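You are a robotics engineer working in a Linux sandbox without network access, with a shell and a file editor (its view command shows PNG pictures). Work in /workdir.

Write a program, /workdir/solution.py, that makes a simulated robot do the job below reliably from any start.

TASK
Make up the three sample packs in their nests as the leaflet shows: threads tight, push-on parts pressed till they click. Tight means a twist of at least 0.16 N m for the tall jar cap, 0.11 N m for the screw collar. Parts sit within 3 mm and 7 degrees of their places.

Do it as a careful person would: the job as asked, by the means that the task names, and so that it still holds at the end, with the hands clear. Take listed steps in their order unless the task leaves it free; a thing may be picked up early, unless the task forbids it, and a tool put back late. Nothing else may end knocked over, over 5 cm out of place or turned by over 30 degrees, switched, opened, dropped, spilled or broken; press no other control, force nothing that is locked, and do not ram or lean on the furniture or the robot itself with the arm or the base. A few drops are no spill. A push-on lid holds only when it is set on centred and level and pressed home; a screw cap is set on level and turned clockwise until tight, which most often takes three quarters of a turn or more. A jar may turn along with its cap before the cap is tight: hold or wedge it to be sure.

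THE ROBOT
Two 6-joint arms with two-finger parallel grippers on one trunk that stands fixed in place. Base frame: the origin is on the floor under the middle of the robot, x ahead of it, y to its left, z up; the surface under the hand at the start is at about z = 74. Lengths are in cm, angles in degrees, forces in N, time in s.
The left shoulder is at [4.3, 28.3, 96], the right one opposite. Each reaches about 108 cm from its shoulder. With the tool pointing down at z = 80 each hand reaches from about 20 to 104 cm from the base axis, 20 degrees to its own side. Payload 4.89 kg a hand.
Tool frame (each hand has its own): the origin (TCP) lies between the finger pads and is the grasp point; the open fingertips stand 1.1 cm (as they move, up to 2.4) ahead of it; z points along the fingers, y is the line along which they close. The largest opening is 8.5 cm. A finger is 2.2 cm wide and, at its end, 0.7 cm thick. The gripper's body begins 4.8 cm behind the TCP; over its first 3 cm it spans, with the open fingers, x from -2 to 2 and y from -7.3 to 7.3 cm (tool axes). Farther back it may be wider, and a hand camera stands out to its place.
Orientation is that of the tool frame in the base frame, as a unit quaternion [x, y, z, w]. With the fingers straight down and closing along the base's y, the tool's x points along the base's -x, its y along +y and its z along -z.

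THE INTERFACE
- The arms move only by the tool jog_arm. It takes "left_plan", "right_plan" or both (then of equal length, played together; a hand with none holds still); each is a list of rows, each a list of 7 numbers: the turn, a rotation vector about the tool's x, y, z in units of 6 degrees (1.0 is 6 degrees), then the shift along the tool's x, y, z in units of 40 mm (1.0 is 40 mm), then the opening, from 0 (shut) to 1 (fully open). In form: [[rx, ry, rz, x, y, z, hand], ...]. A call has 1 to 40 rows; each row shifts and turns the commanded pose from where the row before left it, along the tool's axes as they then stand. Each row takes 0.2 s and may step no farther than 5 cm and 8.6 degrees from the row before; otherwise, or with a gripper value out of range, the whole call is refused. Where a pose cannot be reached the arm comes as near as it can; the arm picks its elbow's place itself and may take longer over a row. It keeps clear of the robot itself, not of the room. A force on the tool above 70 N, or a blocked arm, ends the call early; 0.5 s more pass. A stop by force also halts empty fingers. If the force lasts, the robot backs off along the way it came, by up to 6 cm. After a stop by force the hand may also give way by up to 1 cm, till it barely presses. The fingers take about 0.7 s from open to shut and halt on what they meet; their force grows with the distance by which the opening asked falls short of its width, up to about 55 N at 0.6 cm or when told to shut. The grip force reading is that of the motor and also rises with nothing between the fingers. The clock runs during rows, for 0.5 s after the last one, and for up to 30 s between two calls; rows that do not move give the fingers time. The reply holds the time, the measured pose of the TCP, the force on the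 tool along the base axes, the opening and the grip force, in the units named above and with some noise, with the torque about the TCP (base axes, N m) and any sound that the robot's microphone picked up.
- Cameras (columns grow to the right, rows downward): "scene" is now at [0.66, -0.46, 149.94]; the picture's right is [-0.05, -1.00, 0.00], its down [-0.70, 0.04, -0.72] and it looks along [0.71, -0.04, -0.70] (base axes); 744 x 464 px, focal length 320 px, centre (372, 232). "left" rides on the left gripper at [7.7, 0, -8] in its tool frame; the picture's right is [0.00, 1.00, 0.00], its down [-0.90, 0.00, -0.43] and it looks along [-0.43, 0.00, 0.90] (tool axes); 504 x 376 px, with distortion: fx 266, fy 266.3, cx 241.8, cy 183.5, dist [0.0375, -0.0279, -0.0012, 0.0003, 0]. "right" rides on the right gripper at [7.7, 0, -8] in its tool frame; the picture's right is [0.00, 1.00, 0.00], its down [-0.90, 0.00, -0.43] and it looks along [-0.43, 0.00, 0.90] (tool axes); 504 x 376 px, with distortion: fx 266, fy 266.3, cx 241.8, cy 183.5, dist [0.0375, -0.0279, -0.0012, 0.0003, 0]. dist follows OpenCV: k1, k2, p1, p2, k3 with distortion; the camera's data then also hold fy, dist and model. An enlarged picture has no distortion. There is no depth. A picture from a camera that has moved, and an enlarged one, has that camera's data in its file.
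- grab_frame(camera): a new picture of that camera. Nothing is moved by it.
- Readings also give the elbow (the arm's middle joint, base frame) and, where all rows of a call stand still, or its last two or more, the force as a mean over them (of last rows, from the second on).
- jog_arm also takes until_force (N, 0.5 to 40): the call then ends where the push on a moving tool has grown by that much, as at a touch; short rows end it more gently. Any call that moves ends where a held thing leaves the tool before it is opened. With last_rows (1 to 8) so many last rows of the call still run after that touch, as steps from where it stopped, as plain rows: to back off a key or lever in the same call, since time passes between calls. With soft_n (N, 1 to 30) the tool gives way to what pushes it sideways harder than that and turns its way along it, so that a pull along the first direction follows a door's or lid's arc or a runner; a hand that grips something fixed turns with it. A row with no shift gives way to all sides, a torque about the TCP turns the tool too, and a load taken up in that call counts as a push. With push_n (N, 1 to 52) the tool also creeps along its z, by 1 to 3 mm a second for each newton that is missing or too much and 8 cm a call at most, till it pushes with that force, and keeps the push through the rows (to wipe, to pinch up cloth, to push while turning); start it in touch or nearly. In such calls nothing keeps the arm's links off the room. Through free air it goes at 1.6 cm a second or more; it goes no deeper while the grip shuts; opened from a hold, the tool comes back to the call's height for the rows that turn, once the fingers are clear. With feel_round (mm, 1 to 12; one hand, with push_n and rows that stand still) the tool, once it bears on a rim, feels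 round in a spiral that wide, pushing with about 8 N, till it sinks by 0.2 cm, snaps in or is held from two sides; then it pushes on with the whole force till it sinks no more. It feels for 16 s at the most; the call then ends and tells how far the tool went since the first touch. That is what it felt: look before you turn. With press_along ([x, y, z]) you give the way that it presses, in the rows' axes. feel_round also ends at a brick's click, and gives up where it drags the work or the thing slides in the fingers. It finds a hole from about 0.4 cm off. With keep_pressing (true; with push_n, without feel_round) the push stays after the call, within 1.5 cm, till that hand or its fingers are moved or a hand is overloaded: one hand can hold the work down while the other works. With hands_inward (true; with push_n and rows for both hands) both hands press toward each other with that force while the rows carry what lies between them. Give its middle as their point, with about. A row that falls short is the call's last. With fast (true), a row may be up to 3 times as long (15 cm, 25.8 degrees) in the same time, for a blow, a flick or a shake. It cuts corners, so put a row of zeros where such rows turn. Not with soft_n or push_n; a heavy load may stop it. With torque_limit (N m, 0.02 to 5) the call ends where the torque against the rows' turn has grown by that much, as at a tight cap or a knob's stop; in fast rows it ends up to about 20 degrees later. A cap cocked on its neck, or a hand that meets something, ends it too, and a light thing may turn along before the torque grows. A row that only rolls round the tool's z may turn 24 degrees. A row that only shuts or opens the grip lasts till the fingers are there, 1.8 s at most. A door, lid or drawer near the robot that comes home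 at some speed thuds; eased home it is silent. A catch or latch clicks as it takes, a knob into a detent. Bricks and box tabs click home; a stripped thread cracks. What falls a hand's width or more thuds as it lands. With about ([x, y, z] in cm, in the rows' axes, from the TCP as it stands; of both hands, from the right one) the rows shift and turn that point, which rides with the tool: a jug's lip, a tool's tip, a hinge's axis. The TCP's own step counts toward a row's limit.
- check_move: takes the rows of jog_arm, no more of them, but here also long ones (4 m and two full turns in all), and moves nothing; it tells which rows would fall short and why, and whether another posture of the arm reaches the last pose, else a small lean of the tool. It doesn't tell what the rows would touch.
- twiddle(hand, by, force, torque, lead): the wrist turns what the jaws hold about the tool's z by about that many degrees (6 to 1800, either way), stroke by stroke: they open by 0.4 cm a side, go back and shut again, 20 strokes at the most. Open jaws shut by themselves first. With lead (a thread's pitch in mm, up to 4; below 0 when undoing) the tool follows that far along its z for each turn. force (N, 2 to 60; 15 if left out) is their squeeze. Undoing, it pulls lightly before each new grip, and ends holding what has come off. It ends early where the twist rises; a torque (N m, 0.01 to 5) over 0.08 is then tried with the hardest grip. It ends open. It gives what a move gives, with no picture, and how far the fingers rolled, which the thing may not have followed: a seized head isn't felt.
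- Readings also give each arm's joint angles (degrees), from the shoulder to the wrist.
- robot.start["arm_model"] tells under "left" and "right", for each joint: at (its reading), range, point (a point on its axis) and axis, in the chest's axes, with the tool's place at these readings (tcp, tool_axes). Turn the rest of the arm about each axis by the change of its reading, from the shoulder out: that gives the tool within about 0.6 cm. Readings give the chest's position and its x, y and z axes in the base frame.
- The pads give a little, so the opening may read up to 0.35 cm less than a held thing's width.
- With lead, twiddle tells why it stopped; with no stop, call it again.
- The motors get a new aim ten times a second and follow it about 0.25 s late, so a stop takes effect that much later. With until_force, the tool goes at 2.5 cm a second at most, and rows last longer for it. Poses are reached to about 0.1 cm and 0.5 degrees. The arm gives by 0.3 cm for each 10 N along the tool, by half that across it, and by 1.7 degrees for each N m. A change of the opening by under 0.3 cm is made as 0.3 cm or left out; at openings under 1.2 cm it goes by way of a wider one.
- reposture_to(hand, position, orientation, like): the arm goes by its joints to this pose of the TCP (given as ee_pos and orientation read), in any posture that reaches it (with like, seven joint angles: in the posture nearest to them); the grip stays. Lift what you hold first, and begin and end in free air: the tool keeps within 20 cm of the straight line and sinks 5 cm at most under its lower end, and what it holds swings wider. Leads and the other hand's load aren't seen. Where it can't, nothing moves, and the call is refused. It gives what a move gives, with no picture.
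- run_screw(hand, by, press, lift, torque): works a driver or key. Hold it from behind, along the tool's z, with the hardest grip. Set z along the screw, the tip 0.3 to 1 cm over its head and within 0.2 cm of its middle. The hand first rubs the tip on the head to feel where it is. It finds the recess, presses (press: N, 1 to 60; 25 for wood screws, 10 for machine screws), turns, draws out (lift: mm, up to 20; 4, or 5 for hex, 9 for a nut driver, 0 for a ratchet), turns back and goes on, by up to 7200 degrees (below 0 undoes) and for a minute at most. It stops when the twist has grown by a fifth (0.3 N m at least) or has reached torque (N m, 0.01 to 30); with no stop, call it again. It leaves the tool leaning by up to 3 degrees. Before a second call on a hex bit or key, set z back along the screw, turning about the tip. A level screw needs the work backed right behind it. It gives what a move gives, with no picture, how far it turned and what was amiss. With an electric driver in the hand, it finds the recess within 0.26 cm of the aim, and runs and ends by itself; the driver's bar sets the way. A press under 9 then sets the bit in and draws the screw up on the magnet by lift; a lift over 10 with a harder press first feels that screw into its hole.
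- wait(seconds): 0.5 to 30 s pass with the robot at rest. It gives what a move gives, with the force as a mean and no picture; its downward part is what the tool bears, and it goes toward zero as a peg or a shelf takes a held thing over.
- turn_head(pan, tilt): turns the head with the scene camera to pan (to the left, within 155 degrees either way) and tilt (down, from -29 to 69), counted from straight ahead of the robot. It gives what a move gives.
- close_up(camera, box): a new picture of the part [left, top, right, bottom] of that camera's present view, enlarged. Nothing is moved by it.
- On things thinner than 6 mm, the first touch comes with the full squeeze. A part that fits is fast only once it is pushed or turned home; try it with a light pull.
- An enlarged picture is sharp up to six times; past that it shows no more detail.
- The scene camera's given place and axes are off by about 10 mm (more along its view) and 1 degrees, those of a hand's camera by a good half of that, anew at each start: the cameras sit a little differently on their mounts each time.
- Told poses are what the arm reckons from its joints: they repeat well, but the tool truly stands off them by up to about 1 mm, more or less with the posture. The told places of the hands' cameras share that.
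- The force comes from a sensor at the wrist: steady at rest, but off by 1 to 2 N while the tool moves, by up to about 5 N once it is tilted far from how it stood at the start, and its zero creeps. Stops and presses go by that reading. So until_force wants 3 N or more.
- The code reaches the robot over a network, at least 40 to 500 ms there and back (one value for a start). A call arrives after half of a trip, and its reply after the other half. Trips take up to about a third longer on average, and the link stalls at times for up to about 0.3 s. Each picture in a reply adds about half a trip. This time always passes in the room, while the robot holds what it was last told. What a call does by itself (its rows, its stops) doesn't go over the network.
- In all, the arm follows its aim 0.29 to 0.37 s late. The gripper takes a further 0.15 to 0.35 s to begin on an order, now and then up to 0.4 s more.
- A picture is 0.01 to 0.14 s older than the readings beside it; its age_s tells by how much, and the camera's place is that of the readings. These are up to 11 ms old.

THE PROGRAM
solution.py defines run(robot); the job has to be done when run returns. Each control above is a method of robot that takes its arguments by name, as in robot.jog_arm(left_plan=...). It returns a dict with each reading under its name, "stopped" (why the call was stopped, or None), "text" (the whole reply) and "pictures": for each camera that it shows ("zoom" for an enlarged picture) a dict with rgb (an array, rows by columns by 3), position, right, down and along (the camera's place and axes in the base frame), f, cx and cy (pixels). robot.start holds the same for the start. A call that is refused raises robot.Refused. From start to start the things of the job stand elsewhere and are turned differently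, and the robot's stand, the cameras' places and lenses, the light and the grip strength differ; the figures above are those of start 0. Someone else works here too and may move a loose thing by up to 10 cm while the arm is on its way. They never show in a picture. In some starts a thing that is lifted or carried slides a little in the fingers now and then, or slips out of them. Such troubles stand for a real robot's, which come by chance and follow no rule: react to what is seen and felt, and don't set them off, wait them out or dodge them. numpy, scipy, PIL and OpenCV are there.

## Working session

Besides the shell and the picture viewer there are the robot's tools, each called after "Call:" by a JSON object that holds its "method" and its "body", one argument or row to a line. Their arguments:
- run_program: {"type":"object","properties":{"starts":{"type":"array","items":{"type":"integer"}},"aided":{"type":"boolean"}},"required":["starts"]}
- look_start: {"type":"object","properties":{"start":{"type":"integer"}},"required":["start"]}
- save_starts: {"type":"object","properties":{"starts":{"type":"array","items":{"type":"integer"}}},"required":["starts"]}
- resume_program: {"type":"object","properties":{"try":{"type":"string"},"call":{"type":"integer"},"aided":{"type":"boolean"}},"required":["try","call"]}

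Start 0 reads:
time: 0.0
left_ee_pos: [63.25, 21.56, 100.73]
left_orientation: [-0.001, 1.0, 0.0, 0.0]
left_force: [0.0, 0.0, 0.0]
left_wrist_torque: [0.0, 0.0, 0.0]
left_finger_gap: 8.53
left_gripper_force: 0.1
left_joint angles: [6.9, 16.3, 0.0, 91.3, 107.7, 90.0, 7.0]
left_elbow: [17.8, 39.89, 136.78]
right_ee_pos: [62.06, -34.17, 100.93]
right_orientation: [0.0, 1.0, 0.0, 0.0]
right_force: [0.0, 0.0, 0.0]
right_wrist_torque: [0.0, 0.0, 0.0]
right_finger_gap: 8.53
right_gripper_force: 0.1
right_joint angles: [-5.7, 10.7, 0.0, 98.1, 108.8, 90.0, -5.7]
right_elbow: [13.91, -42.11, 137.81]
chest position: [-0.0, 0.01, 96.01]
chest axes: [[1.0, -0.0002, 0.0], [0.0002, 1.0, 0.0], [0.0, 0.0, 1.0]]
head pan, tilt: [-2.9, 44.3]
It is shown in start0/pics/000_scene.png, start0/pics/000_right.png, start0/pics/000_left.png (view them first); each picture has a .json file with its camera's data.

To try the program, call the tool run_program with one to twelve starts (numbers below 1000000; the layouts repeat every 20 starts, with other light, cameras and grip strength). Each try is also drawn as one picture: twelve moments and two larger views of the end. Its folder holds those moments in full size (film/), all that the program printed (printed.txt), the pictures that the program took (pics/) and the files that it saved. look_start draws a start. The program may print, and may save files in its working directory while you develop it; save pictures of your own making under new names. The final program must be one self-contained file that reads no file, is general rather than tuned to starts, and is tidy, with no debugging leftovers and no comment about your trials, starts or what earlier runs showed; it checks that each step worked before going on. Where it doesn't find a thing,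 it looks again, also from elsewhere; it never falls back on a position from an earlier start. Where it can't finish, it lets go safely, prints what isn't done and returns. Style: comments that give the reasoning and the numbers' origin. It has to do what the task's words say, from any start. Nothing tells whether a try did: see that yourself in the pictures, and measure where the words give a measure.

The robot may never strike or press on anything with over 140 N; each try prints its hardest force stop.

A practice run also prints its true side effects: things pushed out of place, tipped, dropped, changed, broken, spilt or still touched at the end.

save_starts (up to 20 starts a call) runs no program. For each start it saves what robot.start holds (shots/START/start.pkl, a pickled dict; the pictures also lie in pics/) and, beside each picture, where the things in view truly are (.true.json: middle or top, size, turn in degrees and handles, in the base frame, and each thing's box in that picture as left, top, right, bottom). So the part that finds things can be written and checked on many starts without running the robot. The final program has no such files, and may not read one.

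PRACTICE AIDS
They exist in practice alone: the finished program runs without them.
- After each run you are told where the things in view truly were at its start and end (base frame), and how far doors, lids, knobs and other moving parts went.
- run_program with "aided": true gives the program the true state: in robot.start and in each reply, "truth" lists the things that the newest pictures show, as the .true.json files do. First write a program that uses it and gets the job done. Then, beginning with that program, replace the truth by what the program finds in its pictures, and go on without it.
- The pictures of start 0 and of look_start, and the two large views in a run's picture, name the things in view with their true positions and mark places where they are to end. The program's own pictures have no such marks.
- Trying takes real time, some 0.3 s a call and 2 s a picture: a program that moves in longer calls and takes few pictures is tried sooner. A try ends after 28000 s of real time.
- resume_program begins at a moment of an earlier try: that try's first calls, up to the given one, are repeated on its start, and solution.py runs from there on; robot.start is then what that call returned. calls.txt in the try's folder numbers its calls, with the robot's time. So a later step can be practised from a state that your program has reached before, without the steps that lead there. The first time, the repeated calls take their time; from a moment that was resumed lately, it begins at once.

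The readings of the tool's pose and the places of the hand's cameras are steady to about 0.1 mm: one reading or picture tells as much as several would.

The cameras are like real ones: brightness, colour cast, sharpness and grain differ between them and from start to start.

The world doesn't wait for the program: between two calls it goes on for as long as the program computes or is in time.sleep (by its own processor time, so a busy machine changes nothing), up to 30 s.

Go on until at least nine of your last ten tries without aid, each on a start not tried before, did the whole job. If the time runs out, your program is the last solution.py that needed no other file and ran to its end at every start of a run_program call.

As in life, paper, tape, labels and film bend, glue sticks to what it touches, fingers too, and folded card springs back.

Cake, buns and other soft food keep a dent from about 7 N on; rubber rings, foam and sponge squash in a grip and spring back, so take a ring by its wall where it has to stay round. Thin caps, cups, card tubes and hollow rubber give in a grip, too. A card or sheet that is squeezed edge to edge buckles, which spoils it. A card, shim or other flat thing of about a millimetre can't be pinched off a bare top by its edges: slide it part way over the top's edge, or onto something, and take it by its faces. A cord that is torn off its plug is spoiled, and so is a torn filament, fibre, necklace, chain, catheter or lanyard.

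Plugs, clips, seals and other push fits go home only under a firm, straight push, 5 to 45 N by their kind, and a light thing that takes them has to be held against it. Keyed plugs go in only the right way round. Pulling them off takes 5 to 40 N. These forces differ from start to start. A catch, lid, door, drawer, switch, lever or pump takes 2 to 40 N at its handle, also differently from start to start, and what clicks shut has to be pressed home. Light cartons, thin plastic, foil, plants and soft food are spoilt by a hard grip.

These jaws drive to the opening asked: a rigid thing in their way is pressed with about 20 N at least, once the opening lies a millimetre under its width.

```bash
cd /workdir; ls -laR . | head -50; for f in start0/pics/*.json; do echo $f; cat $f; echo; done; nproc; free -g; python3 -c "import numpy, scipy, cv2, PIL; print(numpy.__version__, scipy.__version__, cv2.__version__, PIL.__version__)"; pip list 2>/dev/null
```

```text
.:
total 16
drwxr-xr-x  4 agent agent 4096 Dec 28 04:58 .
drwxr-xr-x 22 root  root  4096 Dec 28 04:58 ..
drwxr-xr-x  2 agent agent 4096 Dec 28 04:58 pics
drwxr-xr-x  3 agent agent 4096 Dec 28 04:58 start0

./pics:
total 8
drwxr-xr-x 2 agent agent 4096 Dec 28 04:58 .
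drwxr-xr-x 4 agent agent 4096 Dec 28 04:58 ..

./start0:
total 12
drwxr-xr-x 3 agent agent 4096 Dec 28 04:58 .
drwxr-xr-x 4 agent agent 4096 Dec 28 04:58 ..
drwxr-xr-x 2 agent agent 4096 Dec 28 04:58 pics

./start0/pics:
total 1016
drwxr-xr-x 2 agent agent   4096 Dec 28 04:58 .
drwxr-xr-x 3 agent agent   4096 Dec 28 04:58 ..
-rw-r--r-- 1 agent agent    271 Jan  1  1970 000_left.json
-rw-r--r-- 1 agent agent 285109 Jan  1  1970 000_left.png
-rw-r--r-- 1 agent agent    272 Jan  1  1970 000_right.json
-rw-r--r-- 1 agent agent 250890 Jan  1  1970 000_right.png
-rw-r--r-- 1 agent agent    195 Jan  1  1970 000_scene.json
-rw-r--r-- 1 agent agent 478239 Jan  1  1970 000_scene.png
start0/pics/000_left.json
{"position": [55.6, 21.7, 108.72], "right": [-0.001, 1.0, -0.0023], "down": [0.9027, 0.0018, 0.4303], "along": [0.4303, -0.0017, -0.9027], "f": 266.0, "cx": 241.8, "cy": 183.5, "fy": 266.3, "dist": [0.0375, -0.0279, -0.0012, 0.0003, 0], "model": "radial", "age_s": 0.109}
start0/pics/000_right.json
{"position": [54.39, -34.35, 109.06], "right": [0.0006, 1.0, -0.0021], "down": [0.903, 0.0004, 0.4295], "along": [0.4295, -0.0021, -0.903], "f": 266.0, "cx": 241.8, "cy": 183.5, "fy": 266.3, "dist": [0.0375, -0.0279, -0.0012, 0.0003, 0], "model": "radial", "age_s": 0.115}
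start0/pics/000_scene.json
{"position": [0.66, -0.46, 149.94], "right": [-0.0503, -0.9987, 0.0], "down": [-0.6978, 0.0352, -0.7154], "along": [0.7145, -0.036, -0.6987], "f": 320.4, "cx": 372.0, "cy": 232.0, "age_s": 0.126}
2
               total        used        free      shared  buff/cache   available
Mem:               3           0           3           0           0           3
Swap:              0           0           0
2.3.5 1.16.1 4.12.0 12.3.0
```

View /workdir/start0/pics/000_scene.png

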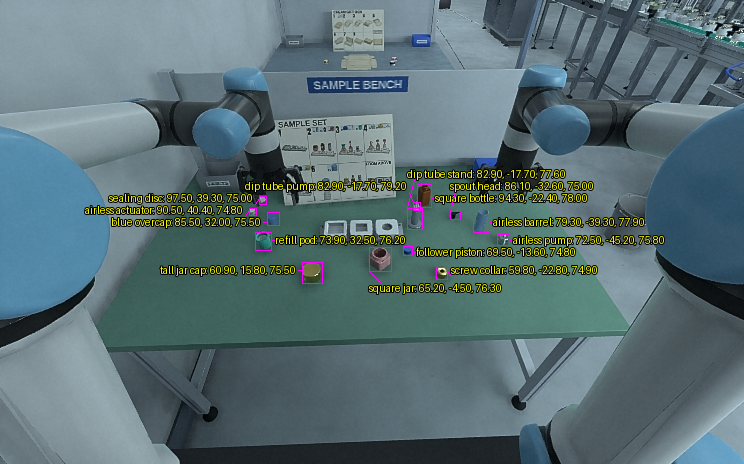

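View /workdir/start0/pics/000_right.png

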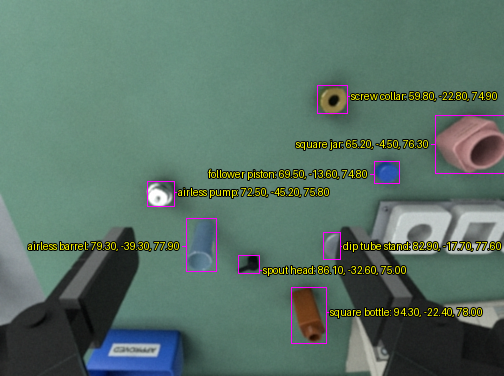

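View /workdir/start0/pics/000_left.png

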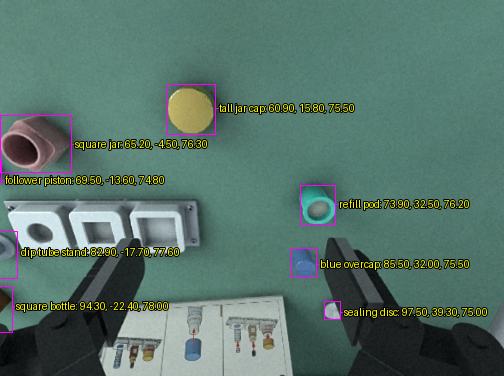

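Call:
{"method": "save_starts", "body": {
  "starts": [0,1,2,3,4,5,6,7,8,9,10,11,12,13,14,15,16,17,18,19]
}}

```text
shots/0: start.pkl, pics/000_scene.true.json, pics/000_right.true.json, pics/000_left.true.json
shots/1: start.pkl, pics/000_scene.true.json, pics/000_right.true.json, pics/000_left.true.json
shots/2: start.pkl, pics/000_scene.true.json, pics/000_right.true.json, pics/000_left.true.json
shots/3: start.pkl, pics/000_scene.true.json, pics/000_right.true.json, pics/000_left.true.json
shots/4: start.pkl, pics/000_scene.true.json, pics/000_right.true.json, pics/000_left.true.json
shots/5: start.pkl, pics/000_scene.true.json, pics/000_right.true.json, pics/000_left.true.json
shots/6: start.pkl, pics/000_scene.true.json, pics/000_right.true.json, pics/000_left.true.json
shots/7: start.pkl, pics/000_scene.true.json, pics/000_right.true.json, pics/000_left.true.json
shots/8: start.pkl, pics/000_scene.true.json, pics/000_right.true.json, pics/000_left.true.json
shots/9: start.pkl, pics/000_scene.true.json, pics/000_right.true.json, pics/000_left.true.json
shots/10: start.pkl, pics/000_scene.true.json, pics/000_right.true.json, pics/000_left.true.json
shots/11: start.pkl, pics/000_scene.true.json, pics/000_right.true.json, pics/000_left.true.json
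shots/12: start.pkl, pics/000_scene.true.json, pics/000_right.true.json, pics/000_left.true.json
shots/13: start.pkl, pics/000_scene.true.json, pics/000_right.true.json, pics/000_left.true.json
shots/14: start.pkl, pics/000_scene.true.json, pics/000_right.true.json, pics/000_left.true.json
shots/15: start.pkl, pics/000_scene.true.json, pics/000_right.true.json, pics/000_left.true.json
shots/16: start.pkl, pics/000_scene.true.json, pics/000_right.true.json, pics/000_left.true.json
shots/17: start.pkl, pics/000_scene.true.json, pics/000_right.true.json, pics/000_left.true.json
shots/18: start.pkl, pics/000_scene.true.json, pics/000_right.true.json, pics/000_left.true.json
shots/19: start.pkl, pics/000_scene.true.json, pics/000_right.true.json, pics/000_left.true.json
```

```bash
cd /workdir; cat > solution.py <<'EOF'
import numpy as np, cv2, pickle
def run(robot):
    print({k:v for k,v in robot.start.items() if k not in ('pictures',)})
    r = robot.close_up(camera="scene", box=[270,108,400,208])
    print(r['text']); print({k:v for k,v in r['pictures']['zoom'].items() if k!='rgb'}, r['pictures']['zoom']['rgb'].shape)
    for b in ([275,112,340,162],[335,112,400,162],[275,155,340,205],[335,155,400,205],[315,205,415,280],[240,185,340,290],[400,175,520,285]):
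        r = robot.close_up(camera="scene", box=b)
        print(r['text'], r['pictures']['zoom']['rgb'].shape)
EOF
```

```text
(no output)
```

Call:
{"method": "run_program", "body": {
  "starts": [0],
  "aided": true
}}

```text
start 0: the program ran to its end; ended at 1 s after 8 calls; force stops 0; side effects: none; picture: runs/002_start0/film.png
truly, at the start (base frame, cm): square jar middle [65.2, -4.5, 76.3], turned -47.0 degrees; refill pod middle [73.9, 32.5, 76.2], turned -28.0 degrees; sealing disc middle [97.5, 39.3, 75.0], turned -149.0 degrees; square bottle middle [94.3, -22.4, 78.0], turned 22.0 degrees; dip tube pump middle [82.9, -17.7, 79.2], turned -65.0 degrees; airless barrel middle [79.3, -39.3, 77.9], turned 155.0 degrees; follower piston middle [69.5, -13.6, 74.8], turned 4.0 degrees; tall jar cap middle [60.9, 15.8, 75.5], turned 42.0 degrees; screw collar middle [59.8, -22.8, 74.9], turned 29.0 degrees; spout head middle [86.1, -32.6, 75.0], turned 25.0 degrees; airless pump middle [72.5, -45.2, 75.8], turned 143.0 degrees; airless actuator middle [90.5, 40.4, 74.8], turned 143.0 degrees; blue overcap middle [85.5, 32.0, 75.5], turned 84.0 degrees; dip tube stand middle [82.9, -17.7, 77.6], turned -65.0 degrees
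truly, at the end (base frame, cm): square jar middle [65.2, -4.5, 76.3], turned -47.0 degrees; refill pod middle [73.9, 32.5, 76.2], turned -28.0 degrees; sealing disc middle [97.5, 39.3, 75.0], turned -149.0 degrees; square bottle middle [94.3, -22.4, 78.0], turned 22.0 degrees; dip tube pump middle [82.9, -17.7, 79.2], turned -65.0 degrees; airless barrel middle [79.3, -39.3, 77.9], turned 155.0 degrees; follower piston middle [69.5, -13.6, 74.8], turned 4.0 degrees; tall jar cap middle [60.9, 15.8, 75.5], turned 42.0 degrees; screw collar middle [59.8, -22.8, 74.9], turned 29.0 degrees; spout head middle [86.1, -32.6, 75.0], turned 25.0 degrees; airless pump middle [72.5, -45.2, 75.8], turned 143.0 degrees; airless actuator middle [90.5, 40.4, 74.8], turned 143.0 degrees; blue overcap middle [85.5, 32.0, 75.5], turned 84.0 degrees; dip tube stand middle [82.9, -17.7, 77.6], turned -65.0 degrees
irless actuator', 'centre': [90.5, 40.4, 74.8], 'size': [2.2, 2.2, 1.6], 'yaw': 143.0, 'tilt': 0, 'foot_top_z': [74.0, 75.6]}, {'name': 'blue overcap', 'centre': [85.5, 32.0, 75.5], 'size': [3.5, 3.5, 3.1], 'yaw': 84.0, 'tilt': 0, 'foot_top_z': [74.0, 77.1]}, {'name': 'dip tube stand', 'centre': [82.9, -17.7, 77.6], 'size': [5.4, 5.4, 7.2], 'yaw': -65.0, 'tilt': 0, 'foot_top_z': [74.0, 81.2]}], 'arm_model': {'left': {'at': [6.88, 16.29, 0.0, 91.33, 107.67, 90.0, 6.98], 'range': [[-170.0, 170.0], [-95.0, 112.0], [0.0, 0.0], [2.0, 164.0], [-66.0, 273.0], [-170.0, 170.0], [-175.0, 175.0]], 'point': [[6.0, 42.0, 0.0], [4.35, 28.3, 0.0], [4.35, 28.3, 0.0], [17.75, 39.88, 40.79], [54.85, 35.4, 28.93], [53.32, 22.79, 28.93], [63.26, 21.59, 18.93]], 'axis': [[0.0, 0.0, -1.0], [0.1199, 0.9928, 0.0], [0.0, 0.0, 0.0], [0.1199, 0.9928, 0.0], [-0.1199, -0.9928, 0.0], [0.9928, -0.1199, 0.0008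], [-0.0008, 0.0002, 1.0]], 'slides': [False, False, False, False, False, False, False], 'tcp': [63.27, 21.59, 4.73], 'tool_axes': [[-1.0, -0.0016, -0.0008], [-0.0016, 1.0, -0.0002], [0.0008, -0.0002, -1.0]]}, 'right': {'at': [-5.73, 10.69, 0.0, 98.1, 108.8, 90.0, -5.73], 'range': [[-170.0, 170.0], [-95.0, 112.0], [0.0, 0.0], [2.0, 164.0], [-66.0, 273.0], [-170.0, 170.0], [-175.0, 175.0]], 'point': [[6.0, -42.0, 0.0], [7.38, -28.27, 0.0], [7.38, -28.27, 0.0], [13.92, -42.09, 41.76], [50.84, -45.8, 29.14], [52.11, -33.16, 29.14], [62.06, -34.16, 19.14]], 'axis': [[0.0, 0.0, 1.0], [0.0999, 0.995, 0.0], [0.0, 0.0, 0.0], [0.0999, 0.995, 0.0], [-0.0999, -0.995, 0.0], [-0.995, 0.0999, -0.0001], [0.0001, 0.0, -1.0]], 'slides': [False, False, False, False, False, False, False], 'tcp': [62.06, -34.16, 4.93], 'tool_axes': [[-1.0, 0.0001, -0.0001], [0.0001, 1.0, 0.0], [0.0001, 0.0, -1.0]]}}}
4.64 times; it has an f, cx and cy of its own
{'position': array([  0.66,  -0.46, 149.94]), 'right': array([-0.0501, -0.9987,  0.    ]), 'down': array([-0.6978,  0.035 , -0.7155]), 'along': array([ 0.7146, -0.0359, -0.6987]), 'f': 1486.7, 'cx': 543.7, 'cy': 575.4, 'age_s': 0.106} (464, 744, 3)
9.28 times; it has an f, cx and cy of its own (464, 744, 3)
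9.28 times; it has an f, cx and cy of its own (464, 744, 3)
9.28 times; it has an f, cx and cy of its own (464, 744, 3)
9.28 times; it has an f, cx and cy of its own (464, 744, 3)
6.19 times; it has an f, cx and cy of its own (464, 744, 3)
4.42 times; it has an f, cx and cy of its own (464, 744, 3)
4.22 times; it has an f, cx and cy of its own (464, 744, 3)
```

```bash
cd /workdir; ls -R runs shots/0; cat runs/002_start0/printed.txt | head -c 5000; cat shots/0/pics/000_scene.true.json; cat runs/002_start0/calls.txt
```

```text
runs:
002_start0

runs/002_start0:
calls.txt
film
film.png
pics
printed.txt
solution.py

runs/002_start0/film:
00_0s.png
01_0s.png
02_0s.png
03_0s.png
04_0s.png
05_0s.png
06_1s.png
07_1s.png
08_1s.png
09_1s.png
10_1s.png
11_1s.png

runs/002_start0/pics:
000_left.json
000_left.png
000_right.json
000_right.png
000_scene.json
000_scene.png
001_zoom.json
001_zoom.png
002_zoom.json
002_zoom.png
003_zoom.json
003_zoom.png
004_zoom.json
004_zoom.png
005_zoom.json
005_zoom.png
006_zoom.json
006_zoom.png
007_zoom.json
007_zoom.png
008_zoom.json
008_zoom.png

shots/0:
pics
start.pkl

shots/0/pics:
000_left.json
000_left.png
000_left.true.json
000_right.json
000_right.png
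000_right.true.json
000_scene.json
000_scene.png
000_scene.true.json
{'stopped': None, 'text': 'time: 0.0\nleft_ee_pos: [63.25, 21.56, 100.73]\nleft_orientation: [-0.001, 1.0, 0.0, 0.0]\nleft_force: [0.0, 0.0, 0.0]\nleft_wrist_torque: [0.0, 0.0, 0.0]\nleft_finger_gap: 8.53\nleft_gripper_force: 0.1\nleft_joint angles: [6.9, 16.3, 0.0, 91.3, 107.7, 90.0, 7.0]\nleft_elbow: [17.8, 39.89, 136.78]\nright_ee_pos: [62.06, -34.17, 100.93]\nright_orientation: [0.0, 1.0, 0.0, 0.0]\nright_force: [0.0, 0.0, 0.0]\nright_wrist_torque: [0.0, 0.0, 0.0]\nright_finger_gap: 8.53\nright_gripper_force: 0.1\nright_joint angles: [-5.7, 10.7, 0.0, 98.1, 108.8, 90.0, -5.7]\nright_elbow: [13.91, -42.11, 137.81]\nchest position: [-0.0, 0.01, 96.01]\nchest axes: [[1.0, -0.0002, 0.0], [0.0002, 1.0, 0.0], [0.0, 0.0, 1.0]]\nhead pan, tilt: [-2.9, 44.3]', 'time': 0.0, 'left_ee_pos': [63.25, 21.56, 100.73], 'left_orientation': [-0.001, 1.0, 0.0, 0.0], 'left_force': [0.0, 0.0, 0.0], 'left_wrist_torque': [0.0, 0.0, 0.0], 'left_finger_gap': 8.53, 'left_gripper_force': 0.1, 'left_joint angles': [6.9, 16.3, 0.0, 91.3, 107.7, 90.0, 7.0], 'left_elbow': [17.8, 39.89, 136.78], 'right_ee_pos': [62.06, -34.17, 100.93], 'right_orientation': [0.0, 1.0, 0.0, 0.0], 'right_force': [0.0, 0.0, 0.0], 'right_wrist_torque': [0.0, 0.0, 0.0], 'right_finger_gap': 8.53, 'right_gripper_force': 0.1, 'right_joint angles': [-5.7, 10.7, 0.0, 98.1, 108.8, 90.0, -5.7], 'right_elbow': [13.91, -42.11, 137.81], 'chest position': [-0.0, 0.01, 96.01], 'chest axes': [[1.0, -0.0002, 0.0], [0.0002, 1.0, 0.0], [0.0, 0.0, 1.0]], 'head pan, tilt': [-2.9, 44.3], 'truth': [{'name': 'square jar', 'centre': [65.2, -4.5, 76.3], 'size': [5.2, 5.2, 4.7], 'yaw': -47.0, 'tilt': 0, 'foot_top_z': [74.0, 78.7]}, {'name': 'refill pod', 'centre': [73.9, 32.5,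 76.2], 'size': [4.4, 4.4, 4.4], 'yaw': -28.0, 'tilt': 0, 'foot_top_z': [74.0, 78.4]}, {'name': 'sealing disc', 'centre': [97.5, 39.3, 75.0], 'size': [4.3, 4.3, 2.0], 'yaw': -149.0, 'tilt': 0, 'foot_top_z': [74.0, 76.0]}, {'name': 'square bottle', 'centre': [94.3, -22.4, 78.0], 'size': [3.8, 3.8, 8.0], 'yaw': 22.0, 'tilt': 0, 'foot_top_z': [74.0, 82.0]}, {'name': 'dip tube pump', 'centre': [82.9, -17.7, 79.2], 'size': [2.2, 2.2, 9.0], 'yaw': -65.0, 'tilt': 0, 'foot_top_z': [74.7, 83.7]}, {'name': 'airless barrel', 'centre': [79.3, -39.3, 77.9], 'size': [3.4, 3.4, 7.8], 'yaw': 155.0, 'tilt': 0, 'foot_top_z': [74.0, 81.8]}, {'name': 'follower piston', 'centre': [69.5, -13.6, 74.8], 'size': [2.6, 2.6, 1.6], 'yaw': 4.0, 'tilt': 0, 'foot_top_z': [74.0, 75.6]}, {'name': 'tall jar cap', 'centre': [60.9, 15.8, 75.5], 'size': [5.5, 5.5, 3.1], 'yaw': 42.0, 'tilt': 0, 'foot_top_z': [74.0, 77.1]}, {'name': 'screw collar', 'centre': [59.8, -22.8, 74.9], 'size': [3.1, 3.1, 1.9], 'yaw': 29.0, 'tilt': 0, 'foot_top_z': [74.0, 75.9]}, {'name': 'spout head', 'centre': [86.1, -32.6, 75.0], 'size': [1.9, 3.6, 2.0], 'yaw': 25.0, 'tilt': 0, 'foot_top_z': [74.0, 76.0]}, {'name': 'airless pump', 'centre': [72.5, -45.2, 75.8], 'size': [3.4, 3.4, 3.7], 'yaw': 143.0, 'tilt': 0, 'foot_top_z': [74.0, 77.7]}, {'name': 'airless actuator', 'centre': [90.5, 40.4, 74.8], 'size': [2.2, 2.2, 1.6], 'yaw': 143.0, 'tilt': 0, 'foot_top_z': [74.0, 75.6]}, {'name': 'blue overcap', 'centre': [85.5, 32.0, 75.5], 'size': [3.5, 3.5, 3.1], 'yaw': 84.0, 'tilt': 0, 'foot_top_z': [74.0, 77.1]}, {'name': 'dip tube stand', 'centre': [82.9, -17.7, 77.6], 'size': [5.4, 5.4, 7.2], 'yaw': -65.0, 'tilt': 0, 'foot_top_z': [74.0, 81.2]}], 'arm_model': {'left': {'at': [6.88, 16.29, 0.0, 91.33, 107.67, 90.0, 6.98], 'range': [[-170.0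, 170.0], [-95.0, 112.0], [0.0, 0.0], [2.0, 164.0], [-66.0, 273.0], [-170.0, 170.0], [-175.0, 175.0]], 'point': [[6.0, 42.0, 0.0], [4.35, 28.3, 0.0], [4.35, 28.3, 0.0], [17.75, 39.88, 40.79], [54.85, 35.4, 28.93], [53.32, 22.79, 28.93], [63.26, 21.59, 18.93]], 'axis': [[0.0, 0.0, -1.0], [0.1199, 0.9928, 0.0], [0.0, 0.0, 0.0], [0.1199, 0.9928, 0.0], [-0.1199, -0.9928, 0.0], [0.9928, -0.1199, 0.0008], [-0.0008, 0.0002, 1.0]], 'slides': [False, False, False, False, False, False, False], 'tcp': [63.27, 21.59, 4.73], 'tool_axes': [[-1.0, -0.0016, -0.0008], [-0.0016, 1.0, -0.0002], [0.0008, -0.0002, -1.0]]}, 'right': {'at': [-5.73, 10.69, 0.0, 98.1, 108.8, 90.0, -5.73], 'range': [[-170.0, 170.0], [-95.0, 112.0], [0.0, 0.0], [2.0, 164.0], [-66.0, 273.0], [-170.0, 170.0], [-175.0, 175.0]], 'point': [[6.0, -42.0, 0.0], [7.38, -28.27, 0.0], [7.38, -28.27, 0.0], [13.92, -42.09, 41.76], [50.84, -45.8, 29.14], [52.11, -33.16, 29.14], [62.06, -34.16, 19.14]], 'axis': [[0.0, 0.0, 1.0], [0.0999, 0.995, 0.0], [0.0, 0.0, 0.0], [0.0999, 0.995, 0.0], [-0.0999, -0.995, 0.0], [-0.995, 0.0999, -0.0001], [0.0001, 0.0, -1.0]], 'slides': [False, False, False, False, False, False, False], 'tcp': [62.06, -34.16, 4.93], 'tool_axes': [[-1.0, 0.0001, -0.0001], [0.0001, 1.0, 0.0], [0.0001, 0.0, -1.0]]}}}
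4.64 times; it has an f, cx and cy of its own
{'position': array([  0.66,  -0.46, 149.94]), 'right': array([-0.0501, -0.9987,  0.    ]), 'down': array([-0.6978,  0.035 , -0.{"time_s": 0.0, "things": [{"name": "square jar", "centre": [65.2, -4.5, 76.3], "size": [5.2, 5.2, 4.7], "yaw": -47.0, "tilt": 0, "foot_top_z": [74.0, 78.7], "box": [369, 247, 391, 271]}, {"name": "refill pod", "centre": [73.9, 32.5, 76.2], "size": [4.4, 4.4, 4.4], "yaw": -28.0, "tilt": 0, "foot_top_z": [74.0, 78.4], "box": [255, 232, 271, 250]}, {"name": "sealing disc", "centre": [97.5, 39.3, 75.0], "size": [4.3, 4.3, 2.0], "yaw": -149.0, "tilt": 0, "foot_top_z": [74.0, 76.0], "box": [259, 196, 266, 204]}, {"name": "square bottle", "centre": [94.3, -22.4, 78.0], "size": [3.8, 3.8, 8.0], "yaw": 22.0, "tilt": 0, "foot_top_z": [74.0, 82.0], "box": [417, 184, 431, 207]}, {"name": "dip tube pump", "centre": [82.9, -17.7, 79.2], "size": [2.2, 2.2, 9.0], "yaw": -65.0, "tilt": 0, "foot_top_z": [74.7, 83.7], "box": [413, 202, 420, 210]}, {"name": "airless barrel", "centre": [79.3, -39.3, 77.9], "size": [3.4, 3.4, 7.8], "yaw": 155.0, "tilt": 0, "foot_top_z": [74.0, 81.8], "box": [473, 209, 489, 232]}, {"name": "follower piston", "centre": [69.5, -13.6, 74.8], "size": [2.6, 2.6, 1.6], "yaw": 4.0, "tilt": 0, "foot_top_z": [74.0, 75.6], "box": [403, 246, 412, 255]}, {"name": "tall jar cap", "centre": [60.9, 15.8, 75.5], "size": [5.5, 5.5, 3.1], "yaw": 42.0, "tilt": 0, "foot_top_z": [74.0, 77.1], "box": [302, 262, 322, 283]}, {"name": "screw collar", "centre": [59.8, -22.8, 74.9], "size": [3.1, 3.1, 1.9], "yaw": 29.0, "tilt": 0, "foot_top_z": [74.0, 75.9], "box": [436, 267, 447, 279]}, {"name": "spout head", "centre": [86.1, -32.6, 75.0], "size": [1.9, 3.6, 2.0], "yaw": 25.0, "tilt": 0, "foot_top_z": [74.0, 76.0],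 "box": [450, 211, 460, 219]}, {"name": "airless pump", "centre": [72.5, -45.2, 75.8], "size": [3.4, 3.4, 3.7], "yaw": 143.0, "tilt": 0, "foot_top_z": [74.0, 77.7], "box": [497, 234, 509, 245]}, {"name": "airless actuator", "centre": [90.5, 40.4, 74.8], "size": [2.2, 2.2, 1.6], "yaw": 143.0, "tilt": 0, "foot_top_z": [74.0, 75.6], "box": [249, 208, 256, 215]}, {"name": "blue overcap", "centre": [85.5, 32.0, 75.5], "size": [3.5, 3.5, 3.1], "yaw": 84.0, "tilt": 0, "foot_top_z": [74.0, 77.1], "box": [267, 212, 279, 225]}, {"name": "dip tube stand", "centre": [82.9, -17.7, 77.6], "size": [5.4, 5.4, 7.2], "yaw": -65.0, "tilt": 0, "foot_top_z": [74.0, 81.2], "box": [407, 208, 422, 229]}]}1 0.1 s close_up
2 0.2 s close_up
3 0.3 s close_up
4 0.4 s close_up
5 0.6 s close_up
6 0.7 s close_up
7 0.8 s close_up
8 0.9 s close_up
```

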